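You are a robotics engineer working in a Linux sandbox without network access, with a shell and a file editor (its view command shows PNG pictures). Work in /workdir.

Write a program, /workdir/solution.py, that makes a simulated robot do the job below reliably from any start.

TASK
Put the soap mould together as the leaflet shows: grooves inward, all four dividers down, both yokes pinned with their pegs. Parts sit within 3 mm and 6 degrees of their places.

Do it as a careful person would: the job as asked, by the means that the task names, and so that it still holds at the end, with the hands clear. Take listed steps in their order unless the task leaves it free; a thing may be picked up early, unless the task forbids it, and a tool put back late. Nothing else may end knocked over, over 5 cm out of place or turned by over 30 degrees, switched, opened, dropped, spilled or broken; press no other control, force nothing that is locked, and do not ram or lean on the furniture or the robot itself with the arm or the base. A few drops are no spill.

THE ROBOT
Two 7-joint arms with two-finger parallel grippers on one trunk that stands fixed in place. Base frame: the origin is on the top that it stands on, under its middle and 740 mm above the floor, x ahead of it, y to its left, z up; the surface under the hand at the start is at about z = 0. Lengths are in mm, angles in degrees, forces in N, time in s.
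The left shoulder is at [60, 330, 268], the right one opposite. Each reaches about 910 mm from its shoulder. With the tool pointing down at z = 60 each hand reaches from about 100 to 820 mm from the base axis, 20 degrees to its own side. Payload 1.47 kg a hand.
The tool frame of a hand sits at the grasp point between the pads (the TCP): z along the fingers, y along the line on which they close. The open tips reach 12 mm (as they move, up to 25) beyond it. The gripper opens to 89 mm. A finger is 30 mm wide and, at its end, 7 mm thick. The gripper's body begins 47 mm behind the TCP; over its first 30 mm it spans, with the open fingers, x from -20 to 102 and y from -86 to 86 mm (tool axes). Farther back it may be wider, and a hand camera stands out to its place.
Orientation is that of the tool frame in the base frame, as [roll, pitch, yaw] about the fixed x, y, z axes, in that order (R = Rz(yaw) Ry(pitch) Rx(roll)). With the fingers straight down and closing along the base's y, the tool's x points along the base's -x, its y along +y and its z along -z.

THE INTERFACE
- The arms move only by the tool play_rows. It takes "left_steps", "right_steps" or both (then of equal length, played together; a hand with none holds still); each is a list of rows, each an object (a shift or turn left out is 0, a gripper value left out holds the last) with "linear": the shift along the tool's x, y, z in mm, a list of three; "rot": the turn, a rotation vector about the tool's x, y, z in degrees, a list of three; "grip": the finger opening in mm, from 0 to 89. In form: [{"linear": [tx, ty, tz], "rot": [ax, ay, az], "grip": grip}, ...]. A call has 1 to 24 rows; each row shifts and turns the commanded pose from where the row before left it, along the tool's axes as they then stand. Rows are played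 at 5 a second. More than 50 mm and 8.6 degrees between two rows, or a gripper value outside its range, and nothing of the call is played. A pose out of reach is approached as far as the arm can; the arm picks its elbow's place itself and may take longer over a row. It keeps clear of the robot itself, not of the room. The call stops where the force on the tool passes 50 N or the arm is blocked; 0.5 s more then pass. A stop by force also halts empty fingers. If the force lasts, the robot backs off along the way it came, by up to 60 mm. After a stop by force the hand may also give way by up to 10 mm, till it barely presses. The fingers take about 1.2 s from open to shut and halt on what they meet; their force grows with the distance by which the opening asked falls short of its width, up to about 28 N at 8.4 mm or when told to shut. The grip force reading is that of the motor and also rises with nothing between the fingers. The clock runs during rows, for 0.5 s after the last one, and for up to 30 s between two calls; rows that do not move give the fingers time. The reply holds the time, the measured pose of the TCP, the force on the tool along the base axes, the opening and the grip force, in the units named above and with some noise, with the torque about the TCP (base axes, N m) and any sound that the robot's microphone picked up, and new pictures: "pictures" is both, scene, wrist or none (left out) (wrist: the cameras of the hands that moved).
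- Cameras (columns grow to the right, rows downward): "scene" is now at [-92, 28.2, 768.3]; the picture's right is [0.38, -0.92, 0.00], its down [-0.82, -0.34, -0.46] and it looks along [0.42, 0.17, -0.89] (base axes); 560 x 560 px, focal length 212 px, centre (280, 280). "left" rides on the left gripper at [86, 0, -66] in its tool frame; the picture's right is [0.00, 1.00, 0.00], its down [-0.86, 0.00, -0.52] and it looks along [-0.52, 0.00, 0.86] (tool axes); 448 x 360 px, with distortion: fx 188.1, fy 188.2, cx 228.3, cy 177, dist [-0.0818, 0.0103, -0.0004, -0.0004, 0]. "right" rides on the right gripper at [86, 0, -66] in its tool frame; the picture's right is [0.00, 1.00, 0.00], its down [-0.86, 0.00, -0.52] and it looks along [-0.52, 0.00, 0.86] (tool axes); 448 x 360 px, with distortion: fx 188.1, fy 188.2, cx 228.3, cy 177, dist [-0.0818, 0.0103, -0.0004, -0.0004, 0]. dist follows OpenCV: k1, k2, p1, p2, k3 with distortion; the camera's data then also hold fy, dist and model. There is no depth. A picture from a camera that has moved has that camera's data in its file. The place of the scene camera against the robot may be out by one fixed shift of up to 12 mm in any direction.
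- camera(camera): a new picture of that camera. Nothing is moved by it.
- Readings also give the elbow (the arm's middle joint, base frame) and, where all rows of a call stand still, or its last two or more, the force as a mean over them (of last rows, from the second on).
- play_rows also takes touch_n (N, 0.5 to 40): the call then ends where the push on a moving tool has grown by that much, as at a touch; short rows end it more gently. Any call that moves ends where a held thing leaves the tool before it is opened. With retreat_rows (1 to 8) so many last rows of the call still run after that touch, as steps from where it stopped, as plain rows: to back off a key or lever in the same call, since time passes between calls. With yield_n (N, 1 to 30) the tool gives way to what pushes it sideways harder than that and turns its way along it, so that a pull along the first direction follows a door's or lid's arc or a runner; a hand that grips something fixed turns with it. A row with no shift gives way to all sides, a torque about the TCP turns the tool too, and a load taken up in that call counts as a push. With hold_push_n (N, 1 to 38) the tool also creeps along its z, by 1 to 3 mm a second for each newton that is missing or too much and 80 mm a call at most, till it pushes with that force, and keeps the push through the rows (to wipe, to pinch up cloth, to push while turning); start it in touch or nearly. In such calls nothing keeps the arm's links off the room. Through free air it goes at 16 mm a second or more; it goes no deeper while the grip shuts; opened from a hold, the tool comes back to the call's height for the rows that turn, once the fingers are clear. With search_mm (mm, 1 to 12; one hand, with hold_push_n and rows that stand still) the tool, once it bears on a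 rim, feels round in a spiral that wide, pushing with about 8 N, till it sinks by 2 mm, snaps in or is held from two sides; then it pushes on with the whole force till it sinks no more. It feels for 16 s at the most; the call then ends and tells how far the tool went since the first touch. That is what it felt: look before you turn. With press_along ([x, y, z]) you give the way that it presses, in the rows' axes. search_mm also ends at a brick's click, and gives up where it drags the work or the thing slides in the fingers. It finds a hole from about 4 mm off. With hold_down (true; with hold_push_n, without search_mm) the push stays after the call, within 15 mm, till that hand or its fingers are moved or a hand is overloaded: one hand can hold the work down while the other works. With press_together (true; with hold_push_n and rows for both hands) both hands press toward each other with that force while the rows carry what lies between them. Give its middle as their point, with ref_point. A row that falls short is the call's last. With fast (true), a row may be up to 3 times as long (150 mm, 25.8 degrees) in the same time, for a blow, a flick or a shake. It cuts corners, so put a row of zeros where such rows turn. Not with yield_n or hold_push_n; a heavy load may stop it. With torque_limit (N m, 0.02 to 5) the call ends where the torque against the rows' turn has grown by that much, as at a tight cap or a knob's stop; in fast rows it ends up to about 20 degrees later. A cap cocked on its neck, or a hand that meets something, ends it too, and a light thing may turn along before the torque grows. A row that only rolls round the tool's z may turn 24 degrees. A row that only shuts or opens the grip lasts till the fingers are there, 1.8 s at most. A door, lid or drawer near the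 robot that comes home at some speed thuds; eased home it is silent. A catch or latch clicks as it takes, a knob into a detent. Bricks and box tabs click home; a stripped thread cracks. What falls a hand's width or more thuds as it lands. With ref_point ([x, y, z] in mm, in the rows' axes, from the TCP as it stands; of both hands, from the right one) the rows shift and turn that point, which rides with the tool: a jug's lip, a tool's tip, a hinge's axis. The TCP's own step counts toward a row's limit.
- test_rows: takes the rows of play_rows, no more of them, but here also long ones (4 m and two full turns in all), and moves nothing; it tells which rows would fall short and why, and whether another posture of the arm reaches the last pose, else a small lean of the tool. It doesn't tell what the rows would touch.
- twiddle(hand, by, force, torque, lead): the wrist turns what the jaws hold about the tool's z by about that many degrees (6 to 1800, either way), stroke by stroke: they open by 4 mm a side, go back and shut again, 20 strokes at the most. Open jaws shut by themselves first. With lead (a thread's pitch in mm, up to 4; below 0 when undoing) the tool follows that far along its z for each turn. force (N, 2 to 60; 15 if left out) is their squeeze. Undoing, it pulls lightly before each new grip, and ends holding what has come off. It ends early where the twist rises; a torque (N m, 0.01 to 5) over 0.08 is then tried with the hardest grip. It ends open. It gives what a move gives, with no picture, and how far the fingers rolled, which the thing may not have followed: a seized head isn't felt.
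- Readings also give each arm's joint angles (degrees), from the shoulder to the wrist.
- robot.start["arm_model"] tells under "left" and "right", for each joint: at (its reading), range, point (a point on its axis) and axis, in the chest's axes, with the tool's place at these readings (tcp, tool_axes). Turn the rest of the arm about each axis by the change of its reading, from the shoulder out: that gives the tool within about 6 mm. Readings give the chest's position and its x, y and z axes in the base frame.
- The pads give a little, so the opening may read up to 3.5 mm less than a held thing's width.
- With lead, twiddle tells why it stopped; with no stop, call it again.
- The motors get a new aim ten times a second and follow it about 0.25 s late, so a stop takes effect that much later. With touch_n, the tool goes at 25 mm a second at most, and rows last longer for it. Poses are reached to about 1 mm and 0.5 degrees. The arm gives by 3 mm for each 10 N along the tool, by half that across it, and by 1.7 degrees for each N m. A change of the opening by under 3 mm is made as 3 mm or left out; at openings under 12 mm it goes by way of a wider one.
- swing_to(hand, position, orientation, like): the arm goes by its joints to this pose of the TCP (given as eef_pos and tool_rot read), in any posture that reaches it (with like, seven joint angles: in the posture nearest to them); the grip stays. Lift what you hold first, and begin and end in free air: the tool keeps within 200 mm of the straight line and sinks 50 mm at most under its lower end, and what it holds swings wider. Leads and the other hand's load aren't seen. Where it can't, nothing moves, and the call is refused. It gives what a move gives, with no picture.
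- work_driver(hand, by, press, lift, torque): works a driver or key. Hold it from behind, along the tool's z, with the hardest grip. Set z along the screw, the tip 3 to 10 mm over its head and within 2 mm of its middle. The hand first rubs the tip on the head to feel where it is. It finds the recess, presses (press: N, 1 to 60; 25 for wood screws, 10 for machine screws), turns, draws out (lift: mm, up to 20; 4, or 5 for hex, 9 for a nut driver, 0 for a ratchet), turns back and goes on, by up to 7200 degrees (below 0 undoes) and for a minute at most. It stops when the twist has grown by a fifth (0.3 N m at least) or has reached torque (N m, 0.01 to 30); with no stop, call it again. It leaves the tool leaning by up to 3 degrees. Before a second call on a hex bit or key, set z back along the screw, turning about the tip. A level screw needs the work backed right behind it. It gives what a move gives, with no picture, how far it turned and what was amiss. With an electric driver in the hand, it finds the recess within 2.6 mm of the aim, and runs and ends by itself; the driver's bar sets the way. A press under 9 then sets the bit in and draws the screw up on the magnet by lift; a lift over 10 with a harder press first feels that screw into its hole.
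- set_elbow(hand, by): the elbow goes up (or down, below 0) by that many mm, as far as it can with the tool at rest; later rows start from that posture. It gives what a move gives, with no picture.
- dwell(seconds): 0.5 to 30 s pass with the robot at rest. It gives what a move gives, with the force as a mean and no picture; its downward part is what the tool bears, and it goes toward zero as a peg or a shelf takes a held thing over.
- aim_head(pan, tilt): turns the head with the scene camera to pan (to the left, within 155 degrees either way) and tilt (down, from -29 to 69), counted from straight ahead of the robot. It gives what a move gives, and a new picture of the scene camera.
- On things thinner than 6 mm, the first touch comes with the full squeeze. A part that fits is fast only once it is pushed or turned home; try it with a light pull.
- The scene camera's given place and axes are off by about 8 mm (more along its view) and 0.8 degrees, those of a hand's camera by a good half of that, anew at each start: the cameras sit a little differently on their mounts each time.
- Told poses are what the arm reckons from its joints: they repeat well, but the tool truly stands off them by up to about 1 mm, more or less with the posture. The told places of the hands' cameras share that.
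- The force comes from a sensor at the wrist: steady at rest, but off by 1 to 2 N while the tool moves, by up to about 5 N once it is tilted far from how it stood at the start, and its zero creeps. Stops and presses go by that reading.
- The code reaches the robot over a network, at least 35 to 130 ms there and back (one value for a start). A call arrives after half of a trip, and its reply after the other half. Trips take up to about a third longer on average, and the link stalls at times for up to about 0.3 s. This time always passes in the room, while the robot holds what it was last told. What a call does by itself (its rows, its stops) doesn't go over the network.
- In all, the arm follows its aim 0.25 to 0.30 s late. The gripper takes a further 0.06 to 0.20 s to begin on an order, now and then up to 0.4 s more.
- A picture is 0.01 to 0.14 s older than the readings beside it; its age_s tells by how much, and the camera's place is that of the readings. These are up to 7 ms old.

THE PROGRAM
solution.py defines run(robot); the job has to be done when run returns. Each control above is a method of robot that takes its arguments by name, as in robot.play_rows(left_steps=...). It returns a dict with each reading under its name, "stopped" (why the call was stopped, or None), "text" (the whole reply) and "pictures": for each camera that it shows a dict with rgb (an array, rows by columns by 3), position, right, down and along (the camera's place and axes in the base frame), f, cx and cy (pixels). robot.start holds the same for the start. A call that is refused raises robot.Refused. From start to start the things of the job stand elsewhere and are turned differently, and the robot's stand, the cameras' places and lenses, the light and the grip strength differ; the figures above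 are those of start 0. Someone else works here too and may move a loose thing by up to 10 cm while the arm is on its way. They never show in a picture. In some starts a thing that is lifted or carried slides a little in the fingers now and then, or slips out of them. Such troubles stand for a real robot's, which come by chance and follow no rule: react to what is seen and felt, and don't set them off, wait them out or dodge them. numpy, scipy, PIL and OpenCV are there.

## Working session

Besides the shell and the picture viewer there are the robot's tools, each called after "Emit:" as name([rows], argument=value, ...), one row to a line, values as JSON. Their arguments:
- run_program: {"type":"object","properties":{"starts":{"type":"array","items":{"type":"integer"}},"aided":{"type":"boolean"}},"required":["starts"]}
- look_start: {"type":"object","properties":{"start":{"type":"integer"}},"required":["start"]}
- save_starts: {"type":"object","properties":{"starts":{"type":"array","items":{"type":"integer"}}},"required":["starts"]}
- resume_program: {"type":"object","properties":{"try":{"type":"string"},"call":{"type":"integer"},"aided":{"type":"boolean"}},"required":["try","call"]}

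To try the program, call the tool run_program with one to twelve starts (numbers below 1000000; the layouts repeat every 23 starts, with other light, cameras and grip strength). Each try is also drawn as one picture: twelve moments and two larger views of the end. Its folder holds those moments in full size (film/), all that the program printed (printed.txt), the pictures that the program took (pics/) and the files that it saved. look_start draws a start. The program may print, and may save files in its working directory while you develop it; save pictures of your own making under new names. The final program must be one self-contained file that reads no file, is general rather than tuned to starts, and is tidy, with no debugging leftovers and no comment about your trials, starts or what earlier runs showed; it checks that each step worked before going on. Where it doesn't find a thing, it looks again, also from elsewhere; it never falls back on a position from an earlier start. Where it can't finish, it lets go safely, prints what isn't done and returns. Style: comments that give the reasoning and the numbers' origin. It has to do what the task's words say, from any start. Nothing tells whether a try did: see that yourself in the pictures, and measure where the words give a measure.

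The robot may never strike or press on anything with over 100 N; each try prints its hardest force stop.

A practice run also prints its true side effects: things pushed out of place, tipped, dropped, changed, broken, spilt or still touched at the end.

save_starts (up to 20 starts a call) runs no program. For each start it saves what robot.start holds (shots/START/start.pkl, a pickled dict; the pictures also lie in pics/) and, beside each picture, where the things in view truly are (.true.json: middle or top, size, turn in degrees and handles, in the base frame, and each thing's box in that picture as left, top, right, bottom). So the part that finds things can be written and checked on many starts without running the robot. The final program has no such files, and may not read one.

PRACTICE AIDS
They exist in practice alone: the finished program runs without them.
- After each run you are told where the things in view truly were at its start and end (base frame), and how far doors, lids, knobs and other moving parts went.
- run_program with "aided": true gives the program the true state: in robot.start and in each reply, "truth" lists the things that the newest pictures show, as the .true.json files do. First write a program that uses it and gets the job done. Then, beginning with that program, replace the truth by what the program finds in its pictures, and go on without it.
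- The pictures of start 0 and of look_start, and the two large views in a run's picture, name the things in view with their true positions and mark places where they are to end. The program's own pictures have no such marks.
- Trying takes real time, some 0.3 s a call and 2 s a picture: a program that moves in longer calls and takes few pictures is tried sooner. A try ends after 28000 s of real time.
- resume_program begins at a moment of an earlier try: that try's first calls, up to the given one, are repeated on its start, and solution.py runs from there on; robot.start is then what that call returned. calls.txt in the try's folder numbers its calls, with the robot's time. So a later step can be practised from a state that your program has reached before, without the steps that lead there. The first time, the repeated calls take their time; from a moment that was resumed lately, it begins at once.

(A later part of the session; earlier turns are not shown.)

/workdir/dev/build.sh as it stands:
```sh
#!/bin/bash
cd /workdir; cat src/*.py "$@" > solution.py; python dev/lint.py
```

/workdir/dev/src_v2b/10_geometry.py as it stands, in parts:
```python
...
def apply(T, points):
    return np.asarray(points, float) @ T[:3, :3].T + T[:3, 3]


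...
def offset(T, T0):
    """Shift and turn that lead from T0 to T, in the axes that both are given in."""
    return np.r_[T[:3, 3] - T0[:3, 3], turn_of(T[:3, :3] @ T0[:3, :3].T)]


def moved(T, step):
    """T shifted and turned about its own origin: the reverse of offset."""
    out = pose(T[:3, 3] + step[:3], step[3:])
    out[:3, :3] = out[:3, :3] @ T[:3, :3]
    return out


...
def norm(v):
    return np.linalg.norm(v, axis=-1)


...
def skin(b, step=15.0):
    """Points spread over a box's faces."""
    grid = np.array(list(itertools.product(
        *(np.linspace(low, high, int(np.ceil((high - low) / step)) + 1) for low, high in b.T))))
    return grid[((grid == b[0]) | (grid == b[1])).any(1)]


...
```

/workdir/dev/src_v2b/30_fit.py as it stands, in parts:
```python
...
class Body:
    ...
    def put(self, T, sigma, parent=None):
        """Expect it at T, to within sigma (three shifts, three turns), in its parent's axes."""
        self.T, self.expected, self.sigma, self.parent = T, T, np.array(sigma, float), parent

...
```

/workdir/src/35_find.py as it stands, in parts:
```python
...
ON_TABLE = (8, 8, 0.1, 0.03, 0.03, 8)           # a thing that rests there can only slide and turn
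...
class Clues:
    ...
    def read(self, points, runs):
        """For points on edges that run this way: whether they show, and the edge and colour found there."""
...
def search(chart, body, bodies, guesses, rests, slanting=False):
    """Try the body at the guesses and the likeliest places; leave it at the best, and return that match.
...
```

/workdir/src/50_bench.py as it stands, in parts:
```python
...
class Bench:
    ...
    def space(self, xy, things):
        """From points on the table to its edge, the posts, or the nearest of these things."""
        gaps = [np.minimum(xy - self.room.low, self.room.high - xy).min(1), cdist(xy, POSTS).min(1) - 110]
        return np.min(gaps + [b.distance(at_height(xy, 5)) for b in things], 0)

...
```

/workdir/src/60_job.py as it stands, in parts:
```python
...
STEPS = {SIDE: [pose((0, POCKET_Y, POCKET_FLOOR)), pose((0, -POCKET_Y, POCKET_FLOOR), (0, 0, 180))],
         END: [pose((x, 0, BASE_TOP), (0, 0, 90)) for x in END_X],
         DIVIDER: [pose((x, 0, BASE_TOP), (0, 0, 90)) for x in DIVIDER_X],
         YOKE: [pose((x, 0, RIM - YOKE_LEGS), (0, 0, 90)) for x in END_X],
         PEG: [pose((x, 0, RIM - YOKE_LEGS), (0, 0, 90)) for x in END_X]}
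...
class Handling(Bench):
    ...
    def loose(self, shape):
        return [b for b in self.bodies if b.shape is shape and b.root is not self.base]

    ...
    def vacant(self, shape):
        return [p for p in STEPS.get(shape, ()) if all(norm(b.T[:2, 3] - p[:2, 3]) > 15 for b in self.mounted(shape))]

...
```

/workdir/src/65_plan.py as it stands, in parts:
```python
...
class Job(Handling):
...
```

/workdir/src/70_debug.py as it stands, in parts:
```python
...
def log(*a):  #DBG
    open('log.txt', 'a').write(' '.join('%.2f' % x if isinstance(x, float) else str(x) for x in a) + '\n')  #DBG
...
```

```bash
cd /workdir; cat src/65_plan.py src/70_debug.py; cat dev/x_drop.py dev/lint.py dev/sm.sh dev/dr.sh dev/lg.sh
```

```text
# ---------------------------------------------------------------- the job
# What to do next: its cost with all that has to follow, the arm, the tool pose that it turns on, and the deed.
Step = collections.namedtuple('Step', 'cost arm goal do')
NO_STEP = Step(np.inf, None, None, None)
# What the detours cost, in units of strain: standing a part up anew, passing it to the other hand,
# and merely laying it where there is more room.
STAND, PASS, LAY = 20, 30, 60
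TIPPY = DIVIDER, PEG                            # these would hardly stay up by themselves


def cheaper(*steps):
    return min(steps, key=lambda step: step.cost)


class Job(Handling):
    def survey(self):
        """Find the table's extent and every part, and calibrate the hand cameras on them."""
        views = self.first_views()
        self.map_room(views)
        for arm in self.arms:
            # Look out toward the table's end on this side, and back from near the arm's foot.
            end = self.room.high[1] if arm.side > 0 else self.room.low[1]
            for xy in ((330, arm.side * 170), (250, arm.side * max(abs(end) - 220, 380))):
                views += self.look_at(xy, views)
        self.map_room(views)
        dividers = [Body(DIVIDER, slot, IN_HOLDER, self.holder) for slot in SLOTS]
        # The big things come first: they calibrate the cameras, and hide look-alikes of the small ones.
        for things in ([self.base, self.holder], [Body(s, shift(-999), ON_TABLE) for s in (SIDE, SIDE, YOKE, YOKE)],
                       [Body(s, shift(-999), ON_TABLE) for s in (END, END, PEG, PEG)]):
            for body in things:
                self.bodies += family(body, dividers)
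                if not self.find(body, views):
                    raise Trouble(f'the {body.shape.name} is not to be found')
            fit(views, self.bodies, self.furniture, (3, 2, 2), calibrate=True)
        self.map_room(views)
        log('room', self.room.low, self.room.high, [a.camera.error for a in self.arms])  #DBG

    def recover(self, body):
        """Look for a lost thing from all sides."""
        shape, near, views = body.shape, body.middle[:2], []
        for _ in range(4):
            views += self.look_at(near, views, CLOSE_HEIGHT)
        # A part may also be in its place or stuck at any height in it, and a divider back in its slot.
        homes = [(place, IN_MOULD[shape], self.base) for place in self.vacant(shape)]
        homes += [(slot, IN_HOLDER, self.holder) for slot in SLOTS if shape is DIVIDER]
        guesses = [body.T] + [shift(z=z) @ parent.T @ T for T, _, parent in homes if norm((parent.T @ T)[:2, 3] - near) < 30
                              for z in np.arange(0, ENTRY[shape] if parent is self.base else 1, 3)]
        if not self.find(body, views, guesses, near):
            raise Trouble(f'the {shape.name} is not to be found')
        self.just_found = body
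        for (T, play, parent), twin in itertools.product(homes, twins(shape)):
            if body.parent is None and apart(shape, parent.T @ T @ twin, body.T) < 3.5:
                body.put(T, play, parent)

    def insertion(self, arm, shape, grasp):
        best = NO_STEP
        for place, twin in itertools.product(self.vacant(shape), twins(shape)) if grasp.seats else ():
            goal = self.base.T @ place @ twin @ grasp.T
            if goal[2, 2] < 0:
                cost = self.strain(arm, goal, grasp.opening, rise=ENTRY[shape] + 30)
                best = cheaper(best, Step(cost, arm, goal, functools.partial(self.insert, arm, place, twin)))
        return best

    def passing(self, giver, part, held):
        """The best way to hand a part to the other arm, which then has to be able to put it in."""
        taker, best, options = self.other(giver), NO_STEP, []
        for grasp in seating_grasps(part.shape):
            cost = grasp.cost + self.insertion(taker, part.shape, grasp).cost if grasp.cost < 10 else np.inf
            gap = hands_apart(held, grasp) if cost < np.inf else 0
            if gap > 5:
                options.append((cost + 15 * np.exp(-gap / 8), grasp))
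        for first, grasp in sorted(options, key=lambda o: o[0])[:4]:
            for T in meetings(held, grasp, giver.side):
                bulk = apply(T, skin(part.shape.bounds))
                if best.cost < first + 2 or bulk[:, 2].min() < 135 or any(b.distance(bulk).min() < 25 for b in self.furniture):
                    continue
                cost = first + self.strain(giver, T @ held.T, held.opening, part, 0) / 2
                for back in (0, 2 * HOVER):
                    if cost < best.cost:
                        cost += self.strain(taker, T @ grasp.T @ shift(z=-back), grasp.opening, part, 0) / 4
                if cost < best.cost:
                    (a, r), (b, s) = (arm.limbs(arm.posture(T @ g.T)) for arm, g in ((giver, held), (taker, grasp)))
                    if (cdist(a, b) - r[:, None] - s).min() > 30:
                        best = Step(cost, giver, T @ held.T, functools.partial(self.hand_over, giver, grasp, T))
        return best

    def setting(self, arm, part, held, rests, then):
        """The best place to set a part down in one of these rests; `then` gives the cost of going on from there."""
        options, best, things = [], NO_STEP, [b for b in self.resting if b is not part and b.parent is None]
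        spots = lattice((170, -440), (460, 441), 40).reshape(-1, 2)
        for rest, yaw in itertools.product(rests, range(0, 360, 30)):
            T = spin(z=yaw) @ rest
            T = shift(*-apply(T, part.shape.bounds.mean(0))[:2]) @ T
            # The hand has to come from above, leaning by 50 degrees at most.
            if (T @ held.T)[2, 2] < -0.64:
                outline = np.unique(np.round(apply(T, skin(part.shape.bounds, 35))[:, :2]), axis=0)
                space = self.space((spots[:, None] + outline).reshape(-1, 2), things).reshape(len(spots), -1).min(1)
                cost = 15 * np.exp(-space / 25) + ((norm(spots - arm.shoulder[:2]) - 380) / 130) ** 2 + np.abs(spots[:, 1]) / 150
                options += [(c, shift(*xy) @ T) for c, xy, s in zip(cost, spots, space) if s > 15]
        for cost, T in sorted(options, key=lambda o: o[0])[:120]:
            if cost + 3 < best.cost:
                # The finger tips may well meet the table a moment before the part does.
                cost += self.strain(arm, shift(z=4) @ T @ held.T, held.opening, part)
            if cost + 3 < best.cost:
                best = cheaper(best, Step(cost + then(T), arm, T @ held.T, functools.partial(self.put_down, arm, T)))
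        return best

    def onward(self, arm, part, held, limit):
        """The best thing to do with a part that is held like this; detours dearer than the limit are left out."""
        shape = part.shape

        def taken_anew(T):
            return min((g.cost + self.strain(a, T @ g.T, g.opening, part) + self.insertion(a, shape, g).cost
                        for g in [g for g in seating_grasps(shape) if (T @ g.T)[2, 2] < 0][:6] for a in self.arms))

        detours = ((STAND + 25 * (shape in TIPPY), lambda: self.setting(arm, part, held, shape.rests[:1], taken_anew)),
                   (PASS + 20 * arm.misses * (arm.load is part), lambda: self.passing(arm, part, held)),
                   (LAY, lambda: self.setting(arm, part, held, all_rests(shape), lambda T: 0)))
        best = self.insertion(arm, shape, held)
        for price, detour in sorted(detours, key=lambda d: d[0]):
            if price + 3 < min(limit, best.cost):
                step = detour()
                best = cheaper(best, step._replace(cost=step.cost + price))
        return best

    def pick(self, parts, grasps, limit):
        """The best choice of part, arm and grasp, counting all that has to follow."""
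        best = NO_STEP._replace(cost=limit)
        options = [(grasp, part, arm) for part in parts for grasp in grasps(part) for arm in self.arms]
        for grasp, part, arm in sorted(options, key=lambda o: o[0].cost):
            goal, cost = part.world() @ grasp.T, grasp.cost
            if cost < best.cost and goal[2, 2] < -0.6 and abs(goal[2, 1]) < 0.6:
                cost += self.strain(arm, goal, grasp.opening, part)
                then = self.onward(arm, part, grasp, best.cost - cost) if cost < best.cost else NO_STEP
                best = cheaper(best, Step(cost + then.cost, arm, goal, functools.partial(self.take, arm, part, grasp, [then.goal])))
        return best

    def plan(self, shape):
        self.strains.clear()
        for arm in self.arms:
            if arm.load:
                # A miss may have turned the part in the fingers, so it is taken anew;
                # but what would hardly stay up by itself gets a second try first.
                tries = 2 if shape in TIPPY else 1
                held = arm.grasp._replace(T=inv(arm.load.in_hand), seats=arm.grasp.seats and arm.misses < tries)
                return self.onward(arm, arm.load, held, np.inf)
        parts = self.loose(shape)
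        # A part that has fallen, or is caught in the mould, may be in the way of the others, so it goes first.
        fallen = [part for part in parts if abs(part.world()[2, 2]) < 0.95 or part.middle[2] > shape.size[2] / 2 + 6]
        seating = lambda part: seating_grasps(shape)
        any_way = lambda part: seating(part) + lifting_grasps(part, self.resting)
        for group, grasps, limit in ((fallen, any_way, LAY), (parts, seating, STAND), (parts, any_way, np.inf)):
            step = self.pick(group, grasps, limit)
            if step.do:
                break
        return step

    def assemble(self):
        """Go on, one deed at a time, from however things stand. With no mishap it takes 25 of them."""
        setbacks = collections.Counter()        # for each number of places still vacant
        doubted = set()                         # what the final look has already sent for a closer one
        for _ in range(90):
            save(self)  #DBG
            lost = [b for b in self.bodies if b.lost]
            due = [shape for shape in STEPS if self.vacant(shape)]
            if lost:
                self.recover(lost[0])
            elif due:
                clock = time.time()  #DBG
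                step = self.plan(due[0])
                log('plan', due[0].name, float(step.cost), step.do and (step.arm.name, step.do.func.__name__, step.goal[:3, 3], step.goal[:3, 2], yaw_of(step.goal)), '%.0fs' % (time.time() - clock))  #DBG
                if not step.do:
                    raise Trouble(f'no arm can get at the {due[0].name}')
                try:
                    step.do()
                except Trouble as trouble:
                    log('TROUBLE', trouble)  #DBG
                    left = sum(len(self.vacant(shape)) for shape in due)
                    setbacks[left] += 1
                    if setbacks[left] > 12:
                        raise
                    print(f'Trying again: {trouble}.')
                    step.arm.grudges.append(step.goal)
                self.just_found = None
            else:
                views = []
                for x in END_X:
                    views += self.look_at(apply(self.base.T, (x / 2, 0, 0))[:2], views, CLOSE_HEIGHT)
                # The yokes hide the end blocks, but could not be pinned without them.
                self.inspect(views, [b for shape in STEPS for b in self.mounted(shape) if shape is not END and b not in doubted])
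                if all(b in doubted for b in self.bodies if b.lost):
                    return
                doubted.update(b for b in self.bodies if b.lost)
        raise Trouble('too many tries have failed')

    def give_up(self):
        """Put down what is held, where there is room or else right where it is, and take the hands away."""
        self.strains.clear()
        for arm in self.arms:
            with contextlib.suppress(Trouble):
                if arm.load:
                    held = arm.grasp._replace(T=inv(arm.load.in_hand))
                    step = self.setting(arm, arm.load, held, all_rests(arm.load.shape), lambda T: 0)
                    step.do and step.do()
            with contextlib.suppress(Trouble):
                if arm.load:
                    arm.lift(-arm.aim[2, 3], 5, touch_n=4)
                    self.let_go(arm)
            arm.lift(max(0, CARRY_HEIGHT - arm.aim[2, 3]))


def run(robot):
    job = Job(robot)
    try:
        restore(job) or (  #DBG
        job.survey()
        )  #DBG
        job.assemble()
        print('The mould is put together.')
    except (Trouble, robot.Refused) as trouble:
        log('GIVE UP', trouble)  #DBG
        job.give_up()
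        missing = [f'{len(job.vacant(shape))} x {shape.name}' for shape in STEPS if job.vacant(shape)]
        print(f'Not finished: {trouble}. Not in place: {", ".join(missing) or "nothing that could be seen"}.')
    finally:  #DBG
        dump()  #DBG


import pickle, time  #DBG
np.set_printoptions(precision=2, suppress=True, linewidth=200)  #DBG
KEPT = []; VERBOSE = False  #DBG
def log(*a):  #DBG
    open('log.txt', 'a').write(' '.join('%.2f' % x if isinstance(x, float) else str(x) for x in a) + '\n')  #DBG
def keep(view, traces):  #DBG
    im = cv2.resize((255 * (view.rgb / 255.) ** .7).astype(np.uint8), None, fx=2, fy=2, interpolation=cv2.INTER_CUBIC)  #DBG
    for e in traces:  #DBG
        r, q = e.residual()  #DBG
        for p, sp, rr, w in zip(view.pixels(q), e.span, r, e.weight):  #DBG
            c = (0, 200, 255) if w < .1 else (0, 255, 0) if abs(rr) < .7 else (255, 0, 0)  #DBG
            a, b = (((p + k * sp + .5) * 2 - .5) * 16 for k in (-.12, .12))  #DBG
            cv2.line(im, tuple(a.astype(int).tolist()), tuple(b.astype(int).tolist()), c, 1, cv2.LINE_AA, 4)  #DBG
    KEPT.append(0)  #DBG
    cv2.imwrite('k%03d.jpg' % len(KEPT), im[:, :, ::-1]); return 'k%03d' % len(KEPT)  #DBG
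LOOKS = []  #DBG
_look = Arm.look  #DBG
def look(self):  #DBG
    t = self.readings['time']; v = _look(self); p = dict(self.readings['pictures'][self.name], tool=v.tool)  #DBG
    LOOKS.append((p, self.name, self.opening, self.camera.error.copy(), self.camera.table_hue.copy(), self.readings.get('truth'), t))  #DBG
    return v  #DBG
Arm.look = look  #DBG
def dump():  #DBG
    pickle.dump(LOOKS, open('looks.pkl', 'wb'))  #DBG
RESUME = None  #DBG
def _ids(job):  #DBG
    d = {k: v for k, v in globals().items() if isinstance(v, (Shape, type))}  #DBG
    d.update(robot=job.arms[0].robot, ON_TABLE=ON_TABLE)  #DBG
    return d  #DBG
def save(job):  #DBG
    ids = {id(v): k for k, v in _ids(job).items()}  #DBG
    t = job.arms[0].readings['time']  #DBG
    for k in ('pictures', 'truth'): job.arms[0].readings.pop(k, None)  #DBG
    with open('s%06.1f.pkl' % t, 'wb') as f:  #DBG
        p = pickle.Pickler(f); p.persistent_id = lambda o: ids.get(id(o)); p.dump(job.__dict__)  #DBG
    log('@%.1f' % t)  #DBG
def restore(job):  #DBG
    if not RESUME: return False  #DBG
    start = dict(job.arms[0].readings)  #DBG
    p = pickle.Unpickler(open(RESUME, 'rb')); p.persistent_load = _ids(job).get; job.__dict__.update(p.load())  #DBG
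    job.arms[0].readings.update(start)  #DBG
    return True  #DBG
_take = Handling.take; _insert = Handling.insert; _survey = Job.survey; DROPS = {}; RNG = [None]
def survey(self):
    _survey(self); r = RNG[0] = np.random.default_rng(SEED + int(self.base.T[0, 3] * 7 + self.base.T[1, 3]) % 1000)
    for k in r.choice(12, NDROP, replace=False): DROPS[int(k)] = 'lift' if r.random() < .65 else 'way'
    log('DROPS', DROPS)
Job.survey = survey
def drop(arm, mode):
    r = RNG[0]; a = r.uniform(0, 2 * np.pi); t = r.uniform(0, 10)
    log('DROP', mode, arm.load.shape.name, arm.aim[:3, 3])
    arm.move(arm.aim @ spin(t * np.cos(a), t * np.sin(a)))
    arm.robot.play_rows(**{arm.name + '_steps': [{'grip': float(min(89, arm.grasp.width + 14))}]}); arm.robot.dwell(seconds=.6)
    arm.grip(0)
def count(self): return sum(len(self.mounted(s)) for s in STEPS)
def take(self, arm, part, grasp, later):
    _take(self, arm, part, grasp, later)
    if DROPS.get(count(self)) == 'lift':
        del DROPS[count(self)]; arm.lift(RNG[0].uniform(0, 40)); drop(arm, 'lift')
def insert(self, arm, place, twin):
    if DROPS.get(count(self)) == 'way':
        del DROPS[count(self)]; T = arm.aim.copy(); f = RNG[0].uniform(.2, .9)
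        T[:3, 3] += f * ((self.base.T @ place)[:3, 3] - T[:3, 3]); T[2, 3] = CARRY_HEIGHT
        with contextlib.suppress(Trouble): self.travel(arm, T)
        drop(arm, 'way')
    _insert(self, arm, place, twin)
Handling.take, Handling.insert = take, insert
SEED, NDROP = 1, 8
_assemble = Job.assemble
def assemble(self):
    import copy
    while True:
        try: return _assemble(self)
        except Trouble as t:
            due = [s for s in STEPS if self.vacant(s)]; log('FAILED', t)
            if not due or due[0] in (SIDE, END) or self.base.lost or self.holder.lost: raise
            shape = due[0]; self.give_up()
            P = self.loose(shape); part = ([p for p in P if p.lost] or sorted(P, key=lambda p: abs(p.world()[2, 2])))[0]
            if part.lost: self.bodies.remove(part)
            else: part.shape = globals().setdefault('SPARE' + shape.name, copy.copy(shape))
            place = self.vacant(shape)[0]
            for s in (shape, PEG) if shape is YOKE else (shape,): STEPS[s] = [p for p in STEPS[s] if norm(p[:2, 3] - place[:2, 3]) > 1]
Job.assemble = assemble
def count(self): return 12 - sum(len(self.vacant(s)) for s in STEPS)
import ast,builtins,symtable,numpy as np,cv2,itertools,functools,contextlib,pickle,time,io
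from scipy import ndimage
from scipy.spatial.transform import Rotation
src=open('/workdir/solution.py').read();tree=ast.parse(src)
defined=set()
for n in ast.walk(tree):
    if isinstance(n,(ast.FunctionDef,ast.ClassDef)): defined.add(n.name)
    if isinstance(n,ast.Attribute) and isinstance(n.ctx,ast.Store): defined.add(n.attr)
    if isinstance(n,ast.ClassDef):
        for m in ast.walk(n):
            if isinstance(m,ast.Name) and isinstance(m.ctx,ast.Store) and m.id.isupper(): defined.add(m.id)
ok=set('yaws Counter play_rows swing_to camera dwell test_rows Refused start __dict__ set_elbow cost width seats goal do arm _replace at func'.split())
for o in(np,np.linalg,np.random,np.random.Generator,np.ndarray,cv2,list,dict,str,set,Rotation,ndimage,itertools,functools,contextlib,pickle,pickle.Pickler,pickle.Unpickler,time,io.TextIOWrapper): ok|=set(dir(o))
bad={(n.attr,n.lineno) for n in ast.walk(tree) if isinstance(n,ast.Attribute) and n.attr not in defined|ok}
top=symtable.symtable(src,'s','exec');G={s.get_name() for s in top.get_symbols() if s.is_assigned() or s.is_imported() or s.is_namespace()}|set(dir(builtins))
used=set()
def walk(t):
    for s in t.get_symbols():
        if s.is_referenced(): used.add(s.get_name())
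        if s.is_global() and s.is_referenced() and s.get_name() not in G: bad.add((s.get_name(),t.get_name()))
    for c in t.get_children(): walk(c)
walk(top)
# calls with the wrong number of arguments
fn={}
for n in ast.walk(tree):
    if isinstance(n,ast.FunctionDef): fn.setdefault(n.name,[]).append(n)
for n in ast.walk(tree):
    if isinstance(n,ast.Call) and not any(isinstance(a,ast.Starred) for a in n.args):
        name=getattr(n.func,'attr',getattr(n.func,'id',None))
        if name in fn and name not in dir(np)+dir(list)+['__init__','dump','load','over','seat','norm','apply']:
            def fits(f):
                a=[x.arg for x in f.args.args if x.arg!='self'];need=a[:len(a)-len(f.args.defaults)]
                kw={k.arg for k in n.keywords}
                return (len(n.args)<=len(a) or f.args.vararg) and all(x in kw for x in need[len(n.args):]) and (f.args.kwarg or kw<=set(a))
            if not any(map(fits,fn[name])): bad.add(('args of '+name,n.lineno))
attrs={n.attr for n in ast.walk(tree) if isinstance(n,ast.Attribute) and isinstance(n.ctx,ast.Load)}
print('BAD',bad) if bad else print('lint ok')
print('unused:',sorted((defined|G-set(dir(builtins)))-used-attrs-{'run','__init__','persistent_id','persistent_load'}))
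#!/bin/bash
# summary of troubles in runs: sm.sh 023
for d in /workdir/runs/$1_start*; do echo "== $(basename $d) $(tail -1 $d/calls.txt | cut -d' ' -f1-3)"; sed -e 's/array(//g; s/np.float64(//g; s/  */ /g; s/\[ /[/g' $d/log.txt | awk '/^room/{r=1} /^@/{t=$1} /TROUBLE|GIVE|REFUSED|NOWAY|^ in |^ push|^over|^feel|^put|^take/{print t,$0;next} r&&/^find/{print t,$0}' | cut -c1-${2:-130}; done
#!/bin/bash
# one line per drop: dr.sh NNN
for d in /workdir/runs/$1_start*; do echo "== $(basename $d)"; bash /workdir/dev/lg.sh $(basename $d) | awk '/^room/{r=1} !r{next} /^@/{t=$1}
/^DROP /{if(s)print s; s=t" "$2" "$3":"; next}
/slipped/&&!d[t]++&&index(s,t)==1{next}
/^find/{for(i=2;i<5;i++) if($i~/^-?[01]\.[0-9][0-9]$/){s=s" "substr($2,1,1)$i;break}}
/^plan/&&s{match($0,/'"'"'(take|insert|hand_over|put_down|drag)'"'"'/); s=s" "substr($0,RSTART+1,1)}
/^TROUBLE|^FAILED|^GIVE/{if(!s)s=t; x=$0; sub(/TROUBLE (the )?/,"",x); s=s" <"substr(x,1,42)">"}
/^ placed/&&s{print s; s=""} END{if(s)print s}'; done
#!/bin/bash
# compact log
sed -e 's/array(//g; s/np.float64(//g; s/stopped in row/row/; s/  */ /g; s/\[ /[/g' /workdir/runs/$1/log.txt
```

```bash
cd /workdir; bash dev/sm.sh 029 | head -80; grep -h -c . runs/029_start*/log.txt; grep -h "short\|REFUSED" runs/029_start*/log.txt | cut -c1-200 | head -20; grep -h marks runs/029_start*/log.txt | head -40
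```

```text
== 029_start24 462 768.6 s
@211.7  push -0.20
@264.0  push 0.10
@298.1 TROUBLE the divider has slipped out of the fingers
@320.3 find divider 0.86 [352.3 -448.4 4.47] 1.36 [-0. -0. 1.] 4
@357.3  push 0.00
@407.2  push -0.50
@460.9  push -0.20
@494.9 TROUBLE the divider has slipped out of the fingers
@510.4 find divider 0.63 [349.8 -390.48 4.47] -3.54 [0. -0. 1.] 4
@548.3  push -0.10
== 029_start29 442 754.4 s
@216.3  push 0.10
@252.7 feel None [-0.63 0.29 -5.92 -0.13 -0.05 -0.07] 1.93
@282.3 put [-0.14 0.3 0.21 -0.09 0.02 0.15] [0.5 -0.2 0.2]
@315.6  push 0.00
@368.8  push 0.00
@422.3  push 0.10
@481.2  push -0.20
@531.5  push 0.10
== 029_start34 440 755.4 s
@220.7  push -0.20
@254.7 feel None [-0.56 -0.17 -5.91 0.09 -0.03 0.24] 1.93
@276.3 put [-0.7 -0.14 0.1 -0.04 -0.07 0.2 ] [0.3 0.2 -0.2]
@315.6  push 0.20
@367.5  push 0.00
@429.1  push 0.20
@481.6  push 0.60
@530.8  push 0.20
== 029_start36 418 706.3 s
@213.8  push 0.10
@267.2  push 0.20
@324.3  push -0.30
@374.4  push 0.00
@431.4  push -0.10
@481.4  push -0.10
== 029_start39 446 751.4 s
@210.4  push 0.10
@260.5  push -0.30
@316.0  push 0.20
@375.5  push -0.10
@427.3  push -0.40
@479.3  push 0.20
@586.6 TROUBLE the peg has slipped out of the fingers
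@606.9 find peg 0.77 [510.15 101.61 0.01] 29.65 [-0. 0. 1.] 4
== 029_start40 420 716.6 s
 REFUSED left [-8.2 -8. -1.6 97.3 -0.3 90.4 0.2] [-19.98 -71.63 -0.38 124.12 2.34 112.54 136.11] it found no way there; nothing mo
@232.9  push -0.20
@285.5  push 0.20
@338.1  push 0.00
@393.4  push 0.00
@447.3  push -0.10
@498.8  push 0.10
== 029_start42 436 731.4 s
@217.8  push 0.30
@252.6 feel None [0.3 0.04 -4.42 -0.19 0.06 0.17] 1.93
@273.7 put [0.43 -0.57 0.1 0.09 -0.05 0.05] [-0.1 0.3 0.9]
@311.9  push 0.20
@363.3  push -0.20
@412.5  push 0.50
@461.8  push 0.10
@511.7  push 0.00
== 029_start43 450 812.9 s
@202.2  push 0.20
@255.8  push -0.20
@304.0  push 0.30
@355.7  push 0.40
@408.5  push 0.00
@456.2  push 0.00
@623.7 feel stopped in row 11 (r [0.67 -0.33 -1.71 -0.15 -0.22 0.02] 1.22
@665.9 put [0.52 0.51 0.91 -0.13 -0.02 -0.15] [0.5 0.2 0. ]
@686.5 feel stopped in row 9 (le [0.15 -0.41 -1.25 -0.05 -0.09 0. ] 0.51
@742.6 over 0.58 [-0.03 0.95 0.19 0. -0.01 -0.01] None k047
257
251
251
250
249
242
251
256
  short left 12.99 None [ 29.8 -16.2   0.6 153.5   0.5  43.  -66.1] 
REFUSED left [-8.2 -8.  -1.6 97.3 -0.3 90.4  0.2] [-19.98 -71.63  -0.38 124.12   2.34 112.54 136.11] it found no way there; nothing moved
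  marks [ 14.21  -1.86   2.13 -10.88]
  marks [  6.93  -3.86   0.37 -11.34]
  marks [2.33 0.   0.   2.33]
  marks [1.81 0.   0.   1.81]
  marks [ 4.    0.    0.   -3.39]
  marks [ 4.    0.    0.   -3.53]
  marks [ 4.    0.    0.   -2.62]
  marks [ 4.    0.    0.   -3.24]
  marks [1. 0. 0. 1.]
  marks [1. 0. 0. 1.]
  marks [1. 0. 0. 1.]
  marks [1. 0. 0. 1.]
  marks [ 6.63 -0.79  0.   -8.21]
  marks [ 6.67 -1.    0.   -8.83]
  marks [ 10.13  -3.87   0.65 -11.41]
  marks [13.49 -0.9   3.46 -7.06]
  marks [1.62 0.   0.   1.62]
  marks [2.32 0.   0.   2.32]
  marks [ 3.98  0.    0.   -3.02]
  marks [ 3.83  0.    0.   -0.75]
  marks [ 3.68  0.    0.   -3.03]
  marks [ 3.36  0.    0.   -1.37]
  marks [1. 0. 0. 1.]
  marks [1. 0. 0. 1.]
  marks [0.67 0.   0.   0.67]
  marks [1. 0. 0. 1.]
  marks [1. 0. 0. 1.]
  marks [ 7.63  0.    0.   -7.41]
  marks [ 7.29  0.    0.   -6.56]
  marks [  4.35  -4.89   0.43 -10.62]
  marks [12.27 -0.28  2.28 -5.74]
  marks [1.58 0.   0.   1.58]
  marks [1.38 0.   0.   1.38]
  marks [ 3.97  0.    0.   -3.89]
  marks [ 3.83  0.    0.   -3.66]
  marks [ 4.    0.    0.   -0.74]
  marks [ 4.    0.    0.   -3.52]
  marks [1. 0. 0. 1.]
  marks [1. 0. 0. 1.]
  marks [0.71 0.   0.   0.71]
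```

```bash
cd /workdir; cat runs/029_start24/printed.txt | tail -30
```

```text
Trying again: the divider has slipped out of the fingers.
Trying again: the divider has slipped out of the fingers.
The mould is put together.
```

```bash
cd /workdir; for d in runs/0{22,23,24,25,26,27,28,29}_*; do [ -f $d/log.txt ] && echo "$(basename $d) drops=$(grep -c '^DROP ' $d/log.txt) $(grep -h TROUBLE $d/log.txt | sed 's/TROUBLE //' | sort | uniq -c | tr -s ' ' | tr '\n' ';' | cut -c1-220)"; done
```

```text
022_start3 drops=0  1 the end block has slipped out of the fingers; 1 the peg did not go down;
022_start6 drops=0  1 the right arm was stopped on its way: it fell short of its aim;
023_start0 drops=0 
023_start1 drops=0  2 the divider does not show where it was; 1 the divider does not stand as it did; 1 the divider has slipped out of the fingers; 5 the grooved side did not go down; 3 the mould does not show where it was;
023_start10 drops=0  1 the grooved side did not go down;
023_start11 drops=0 
023_start13 drops=0 
023_start16 drops=0  2 the divider did not go down; 1 the grooved side did not go down; 1 the grooved side does not stand as it did; 5 the mould does not show where it was; 1 the peg did not go down;
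023_start18 drops=0 
023_start19 drops=0  1 the divider did not go down; 1 the end block did not go down; 1 the end block has slipped out of the fingers; 25 the fingers did not get hold of the divider; 4 the left arm was stopped on its way: it fell short of its
023_start20 drops=0  1 the end block has slipped out of the fingers; 1 the end block was not handed over: its hole is at the other side; 1 the grooved side did not go down;
023_start22 drops=0  1 the peg did not go down;
023_start7 drops=0 
023_start9 drops=0  2 the end block did not go down; 1 the end block has slipped out of the fingers; 1 the grooved side did not go down; 1 the left arm was stopped on its way: it fell short of its aim;
024_start10 drops=0  1 the grooved side did not go down;
025_start19 drops=0  2 the divider did not go down; 1 the grooved side did not go down;
026_start1 drops=3  1 the grooved side has slipped out of the fingers; 1 the peg has slipped out of the fingers; 1 the yoke has slipped out of the fingers;
026_start20 drops=3  1 the divider does not show where it was; 1 the divider has slipped out of the fingers; 1 the end block has slipped out of the fingers; 1 the grooved side has slipped out of the fingers;
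027_start12 drops=4  2 the end block has slipped out of the fingers; 1 the grooved side does not stand as it did; 2 the grooved side has slipped out of the fingers;
027_start14 drops=8  3 the divider has slipped out of the fingers; 2 the end block has slipped out of the fingers; 1 the grooved side has slipped out of the fingers; 2 the yoke has slipped out of the fingers;
027_start15 drops=6  1 the divider did not go down; 1 the divider has slipped out of the fingers; 1 the end block has slipped out of the fingers; 1 the grooved side has slipped out of the fingers; 1 the peg has slipped out of the fingers; 1
027_start16 drops=8  8 something is in the way of the divider; 2 the divider did not go down; 1 the divider does not show where it was; 3 the divider has slipped out of the fingers; 2 the end block has slipped out of the fingers; 1 the groo
027_start17 drops=8  1 the divider does not show where it was; 2 the divider has slipped out of the fingers; 1 the end block does not show where it was; 1 the end block has slipped out of the fingers; 2 the grooved side has slipped out of t
027_start2 drops=2  11 the end block did not go down; 1 the end block does not stand as it did; 1 the end block has slipped out of the fingers; 2 the grooved side did not go down; 3 the grooved side does not stand as it did; 1 the grooved 
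027_start21 drops=2  11 the end block did not go down; 1 the end block has slipped out of the fingers; 1 the grooved side has slipped out of the fingers; 1 the mould does not show where it was;
027_start3 drops=1  1 the end block does not stand as it did; 1 the end block has slipped out of the fingers; 1 the end block was not handed over: its hole is at the other side;
027_start4 drops=1  10 the grooved side did not go down; 1 the grooved side does not stand as it did; 1 the grooved side has slipped out of the fingers; 1 the right arm was stopped on its way: it fell short of its aim;
027_start5 drops=8  1 the divider did not go down; 2 the divider has slipped out of the fingers; 1 the end block has slipped out of the fingers; 1 the grooved side has slipped out of the fingers; 2 the peg has slipped out of the fingers; 2
027_start6 drops=3  12 the end block did not go down; 1 the end block has slipped out of the fingers; 2 the fingers did not get hold of the grooved side; 2 the grooved side has slipped out of the fingers; 1 the mould does not show where it
027_start8 drops=3  12 the end block did not go down; 1 the end block has slipped out of the fingers; 10 the grooved side did not go down; 3 the grooved side does not stand as it did; 2 the grooved side has slipped out of the fingers; 2 th
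028_start8 drops=0 
029_start24 drops=0  2 the divider has slipped out of the fingers;
029_start29 drops=0 
029_start34 drops=0 
029_start36 drops=0 
029_start39 drops=0  1 the peg has slipped out of the fingers;
029_start40 drops=0 
029_start42 drops=0 
029_start43 drops=0 
```

```bash
cd /workdir; python - <<'E'
import glob,re,numpy as np
for d in sorted(glob.glob('runs/0[12]*')):
    try: L=open(d+'/log.txt').read().split('\n')
    except: continue
    drops=sum(l.startswith('DROP ') for l in L)
    if drops: continue
    t=''
    for l in L:
        if l.startswith('@'): t=l
        if l.startswith('check') or l.startswith('  base'):
            m=re.search(r'\[(.*)\]',l)
            if m:
                try: v=np.array(m.group(1).split(),float)
                except: continue
                if np.hypot(v[0],v[1])>6: print(d,t,l[:120])
E
```

```text
runs/017_start11 @126.3 check grooved side 0.78 [-0.05  6.87 -0.03  0.   -0.    0.02]
runs/018_start2 @260.0 check divider holder 0.92 [   6.67   40.31   -0.03    0.     -0.08 -179.87]
runs/023_start1 @726.3 check divider 0.26 [ 53.91 127.37   0.     0.     0.   171.05]
runs/023_start1 @785.7 check divider 0.45 [ 96.16 -37.35   0.     0.    -0.    95.81]
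runs/023_start16 @62.9 check grooved side 0.94 [ -3.94 -35.65   0.09   0.     0.01 179.73]
runs/023_start16 @455.2   base 0.54 [2.93 5.59 0.14]
```

```bash
cd /workdir; cat > dev/x_move.py <<'E'
# practice only: makes the program's belief wrong, as if a thing had been moved after the survey
_plan = Job.plan; DONE = set(); RM = [None]
def jolt(self, body):
    r = RM[0]
    others = [b for b in self.resting if b.root is not body]
    for _ in range(60):
        d, a = r.uniform(25, 100), r.uniform(0, 2 * np.pi)
        T = moved(body.T, np.array([d * np.cos(a), d * np.sin(a), 0, 0, 0, r.uniform(-8, 8)]))
        outline = apply(T, skin(body.shape.bounds, 35))[:, :2]
        if self.space(outline, others).min() > 10 and min(norm(T[:2, 3] - arm.shoulder[:2]) for arm in self.arms) < 600:
            log('JOLT', body.shape.name, offset(T, body.T)[[0, 1, 5]])
            body.put(T, ON_TABLE)
            return
def plan(self, shape):
    if RM[0] is None: RM[0] = np.random.default_rng(MSEED + int(self.base.T[0, 3] * 7 + self.base.T[1, 3]) % 1000)
    n = 12 - sum(len(self.vacant(s)) for s in STEPS); held = any(a.load for a in self.arms)
    if (n, held) not in DONE:
        DONE.add((n, held))
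        if held and RM[0].random() < .25: jolt(self, self.base)
        if not held and RM[0].random() < .55:
            for b in {p.root for p in self.loose(shape)}: jolt(self, b)
    return _plan(self, shape)
Job.plan = plan
MSEED = 5
E
bash dev/build.sh dev/x_move.py
```

```text
BAD {('args of jolt', 2117), ('args of jolt', 2119)}
unused: ['HOLDER_FLOOR']
```

Emit:
run_program(starts=[5,12,14,15], aided=true)

```text
start 5: the program ran to its end; ended at 1273 s after 683 calls; force stops 0; side effects: none; picture: runs/030_start5/film.png
truly, at the start (base frame, mm): mould base middle [313.0, 276.0, 10.0], turned -7.0 degrees; end block middle [407.0, 520.0, 28.0], turned -77.0 degrees; blue yoke middle [73.0, 503.0, 15.0], turned 17.0 degrees; locking peg middle [240.0, 154.0, 25.0], turned 108.0 degrees; grooved side middle [166.0, -23.0, 33.0], turned -101.0 degrees; end block middle [435.0, 444.0, 28.0], turned -163.0 degrees; blue yoke middle [418.0, 726.0, 15.0], turned 48.0 degrees; locking peg middle [498.0, 135.0, 25.0], turned -46.0 degrees; divider middle [442.0, 63.0, 42.0], turned -108.0 degrees; divider middle [427.0, 16.0, 42.0], turned -108.0 degrees; divider middle [411.0, -32.0, 42.0], turned -108.0 degrees; divider middle [396.0, -80.0, 42.0], turned -108.0 degrees; divider holder middle [410.0, -37.0, 9.0], turned -108.0 degrees; leaflet middle [608.0, 377.0, 133.0], turned -91.0 degrees; soap pot middle [630.0, 790.0, 65.0], turned -82.0 degrees
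truly, at the end (base frame, mm): mould base middle [313.0, 276.0, 10.0], turned -7.0 degrees; grooved side middle [307.0, 231.0, 44.0], turned 173.0 degrees; end block middle [416.0, 263.0, 48.0], turned -7.0 degrees; blue yoke middle [210.0, 290.0, 76.0], turned 173.0 degrees; locking peg middle [210.0, 290.0, 86.0], turned 119.0 degrees; grooved side middle [318.0, 321.0, 44.0], turned -8.0 degrees; end block middle [209.0, 289.0, 48.0], turned -7.0 degrees; blue yoke middle [417.0, 263.0, 76.0], turned 172.0 degrees; locking peg middle [417.0, 263.0, 86.0], turned -159.0 degrees; divider middle [332.0, 273.0, 58.0], turned -7.0 degrees; divider middle [370.0, 268.0, 58.0], turned -7.0 degrees; divider middle [293.0, 278.0, 58.0], turned 173.0 degrees; divider middle [254.0, 284.0, 58.0], turned -7.0 degrees; divider holder middle [410.0, -37.0, 9.0], turned -108.0 degrees; leaflet middle [608.0, 377.0, 133.0], turned -91.0 degrees
Trying again: the grooved side does not stand as it did.
Trying again: the grooved side does not stand as it did.
Trying again: the grooved side did not go down.
Trying again: the grooved side did not go down.
Trying again: the grooved side does not stand as it did.
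Trying again: the grooved side does not stand as it did.
Trying again: the grooved side does not show where it was.
Trying again: the end block does not stand as it did.
Trying again: the end block does not stand as it did.
Trying again: the end block does not stand as it did.
Trying again: the divider holder does not stand as it did.
Trying again: the mould does not show where it was.
Trying again: the divider holder does not stand as it did.
Trying again: the divider holder does not stand as it did.
Trying again: the divider holder does not stand as it did.
Trying again: the divider did not go down.
Trying again: the yoke does not stand as it did.
Trying again: the yoke does not stand as it did.
Trying again: the yoke does not stand as it did.
Trying again: the peg does not show where it was.
Trying again: the peg does not stand as it did.
The mould is put together.

start 12: the program ran to its end; ended at 827 s after 486 calls; force stops 0; side effects: none; picture: runs/030_start12/film.png
truly, at the start (base frame, mm): mould base middle [291.0, 316.0, 10.0], turned 93.0 degrees; grooved side middle [235.0, 638.0, 33.0], turned 82.0 degrees; end block middle [355.0, 730.0, 28.0], turned 4.0 degrees; blue yoke middle [390.0, 609.0, 15.0], turned -98.0 degrees; locking peg middle [540.0, 73.0, 25.0], turned 166.0 degrees; grooved side middle [148.0, 93.0, 33.0], turned -75.0 degrees; end block middle [130.0, 464.0, 28.0], turned 95.0 degrees; blue yoke middle [414.0, 807.0, 15.0], turned -19.0 degrees; locking peg middle [201.0, -116.0, 25.0], turned 180.0 degrees; divider middle [316.0, 100.0, 42.0], turned -91.0 degrees; divider middle [316.0, 50.0, 42.0], turned -91.0 degrees; divider middle [315.0, 0.0, 42.0], turned -91.0 degrees; divider middle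 [315.0, -50.0, 42.0], turned -91.0 degrees; divider holder middle [315.0, -5.0, 9.0], turned -91.0 degrees; leaflet middle [638.0, 320.0, 133.0], turned -85.0 degrees
truly, at the end (base frame, mm): mould base middle [294.0, 315.0, 10.0], turned 93.0 degrees; grooved side middle [340.0, 317.0, 44.0], turned -87.0 degrees; end block middle [299.0, 211.0, 48.0], turned -87.0 degrees; blue yoke middle [299.0, 211.0, 76.0], turned 93.0 degrees; locking peg middle [299.0, 211.0, 86.0], turned 132.0 degrees; grooved side middle [249.0, 313.0, 44.0], turned 93.0 degrees; end block middle [290.0, 419.0, 48.0], turned 93.0 degrees; blue yoke middle [290.0, 419.0, 76.0], turned -87.0 degrees; locking peg middle [290.0, 419.0, 86.0], turned 158.0 degrees; divider middle [295.0, 296.0, 58.0], turned -87.0 degrees; divider middle [292.0, 373.0, 58.0], turned -87.0 degrees; divider middle [293.0, 335.0, 58.0], turned 93.0 degrees; divider middle [297.0, 257.0, 58.0], turned -87.0 degrees; leaflet middle [638.0, 320.0, 133.0], turned -85.0 degrees
Trying again: the end block does not show where it was.
Trying again: the mould does not show where it was.
Trying again: the end block does not stand as it did.
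Trying again: the divider holder does not stand as it did.
Trying again: the divider holder does not stand as it did.
Trying again: the peg does not stand as it did.
Trying again: the peg does not stand as it did.
Trying again: the peg does not stand as it did.
The mould is put together.

start 14: the program ran to its end; ended at 906 s after 514 calls; force stops 0; side effects: none; picture: runs/030_start14/film.png
truly, at the start (base frame, mm): mould base middle [221.0, 305.0, 10.0], turned 83.0 degrees; grooved side middle [143.0, 599.0, 33.0], turned 64.0 degrees; end block middle [348.0, 264.0, 28.0], turned -7.0 degrees; blue yoke middle [454.0, 468.0, 15.0], turned -180.0 degrees; locking peg middle [374.0, -122.0, 25.0], turned 112.0 degrees; grooved side middle [249.0, 9.0, 33.0], turned -63.0 degrees; end block middle [304.0, 645.0, 28.0], turned -12.0 degrees; blue yoke middle [408.0, 673.0, 15.0], turned 91.0 degrees; locking peg middle [252.0, -190.0, 25.0], turned -139.0 degrees; divider middle [398.0, 146.0, 42.0], turned -84.0 degrees; divider middle [403.0, 97.0, 42.0], turned -84.0 degrees; divider middle [409.0, 47.0, 42.0], turned -84.0 degrees; divider middle [414.0, -3.0, 42.0], turned -84.0 degrees; divider holder middle [409.0, 42.0, 9.0], turned -84.0 degrees; leaflet middle [610.0, 303.0, 133.0], turned -93.0 degrees
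truly, at the end (base frame, mm): mould base middle [223.0, 304.0, 10.0], turned 82.0 degrees; grooved side middle [177.0, 310.0, 44.0], turned 82.0 degrees; end block middle [208.0, 200.0, 48.0], turned -98.0 degrees; blue yoke middle [208.0, 200.0, 76.0], turned -98.0 degrees; locking peg middle [237.0, 407.0, 86.0], turned 29.0 degrees; grooved side middle [268.0, 297.0, 44.0], turned -98.0 degrees; end block middle [237.0, 407.0, 48.0], turned 82.0 degrees; blue yoke middle [237.0, 407.0, 76.0], turned -98.0 degrees; locking peg middle [208.0, 200.0, 86.0], turned 149.0 degrees; divider middle [230.0, 362.0, 58.0], turned -98.0 degrees; divider middle [214.0, 246.0, 58.0], turned 82.0 degrees; divider middle [225.0, 323.0, 58.0], turned 82.0 degrees; divider middle [219.0, 284.0, 58.0], turned -98.0 degrees; leaflet middle [610.0, 303.0, 133.0], turned -93.0 degrees
Trying again: the grooved side does not show where it was.
Trying again: the end block does not stand as it did.
Trying again: the end block does not stand as it did.
Trying again: the divider holder does not stand as it did.
Trying again: the mould does not show where it was.
Trying again: the divider holder does not stand as it did.
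Trying again: the yoke does not stand as it did.
Trying again: the peg does not show where it was.
Trying again: the peg does not stand as it did.
The mould is put together.

start 15: the program ran to its end; ended at 1502 s after 762 calls; force stops 0; side effects: none; picture: runs/030_start15/film.png
truly, at the start (base frame, mm): mould base middle [279.0, 116.0, 10.0], turned -93.0 degrees; grooved side middle [205.0, 435.0, 33.0], turned 92.0 degrees; end block middle [114.0, 107.0, 28.0], turned -122.0 degrees; blue yoke middle [467.0, 212.0, 15.0], turned 176.0 degrees; locking peg middle [213.0, -97.0, 25.0], turned -109.0 degrees; grooved side middle [258.0, -257.0, 33.0], turned -99.0 degrees; end block middle [278.0, 376.0, 28.0], turned 62.0 degrees; blue yoke middle [437.0, 427.0, 15.0], turned -35.0 degrees; locking peg middle [124.0, -118.0, 25.0], turned 23.0 degrees; divider middle [378.0, -123.0, 42.0], turned -89.0 degrees; divider middle [379.0, -173.0, 42.0], turned -89.0 degrees; divider middle [380.0, -223.0, 42.0], turned -89.0 degrees; divider middle [381.0, -273.0, 42.0], turned -89.0 degrees; divider holder middle [380.0, -228.0, 9.0], turned -89.0 degrees; leaflet middle [611.0, 209.0, 133.0], turned -92.0 degrees
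truly, at the end (base frame, mm): mould base middle [282.0, 118.0, 10.0], turned -93.0 degrees; grooved side middle [330.0, 157.0, 49.0], turned -94.0 degrees; end block middle [450.0, 22.0, 28.0], turned -180.0 degrees; blue yoke middle [467.0, 212.0, 15.0], turned 176.0 degrees; locking peg middle [213.0, -97.0, 25.0], turned -109.0 degrees; grooved side middle [237.0, 120.0, 44.0], turned 87.0 degrees; end block middle [276.0, 13.0, 48.0], turned -94.0 degrees; blue yoke middle [437.0, 427.0, 15.0], turned -35.0 degrees; locking peg middle [124.0, -118.0, 25.0], turned 23.0 degrees; divider middle [378.0, -123.0, 42.0], turned -89.0 degrees; divider middle [379.0, -173.0, 42.0], turned -89.0 degrees; divider middle [380.0, -223.0, 42.0], turned -89.0 degrees; divider middle [381.0, -273.0, 42.0], turned -89.0 degrees; leaflet middle [611.0, 209.0, 133.0], turned -92.0 degrees; divider holder middle [380.0, -228.0, 9.0], turned -89.0 degrees
Trying again: the grooved side does not stand as it did.
Trying again: the grooved side did not go down.
Trying again: the mould does not show where it was.
Trying again: the grooved side did not go down.
Trying again: the grooved side did not go down.
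Trying again: the grooved side does not show where it was.
Trying again: the grooved side did not go down.
Trying again: the grooved side did not go down.
Trying again: the grooved side did not go down.
Trying again: the grooved side does not stand as it did.
Trying again: the grooved side does not stand as it did.
Trying again: the grooved side did not go down.
Trying again: the mould does not show where it was.
Trying again: the end block does not stand as it did.
Trying again: the end block did not go down.
Trying again: the mould does not show where it was.
Trying again: the end block did not go down.
Trying again: the end block does not stand as it did.
Trying again: the mould does not show where it was.
Trying again: the end block did not go down.
Trying again: the end block does not stand as it did.
Trying again: the end block did not go down.
Trying again: the end block does not stand as it did.
Trying again: the mould does not show where it was.
Trying again: the end block did not go down.
Not finished: the end block does not stand as it did. Not in place: 1 x end block, 4 x divider, 2 x yoke, 2 x peg.
```

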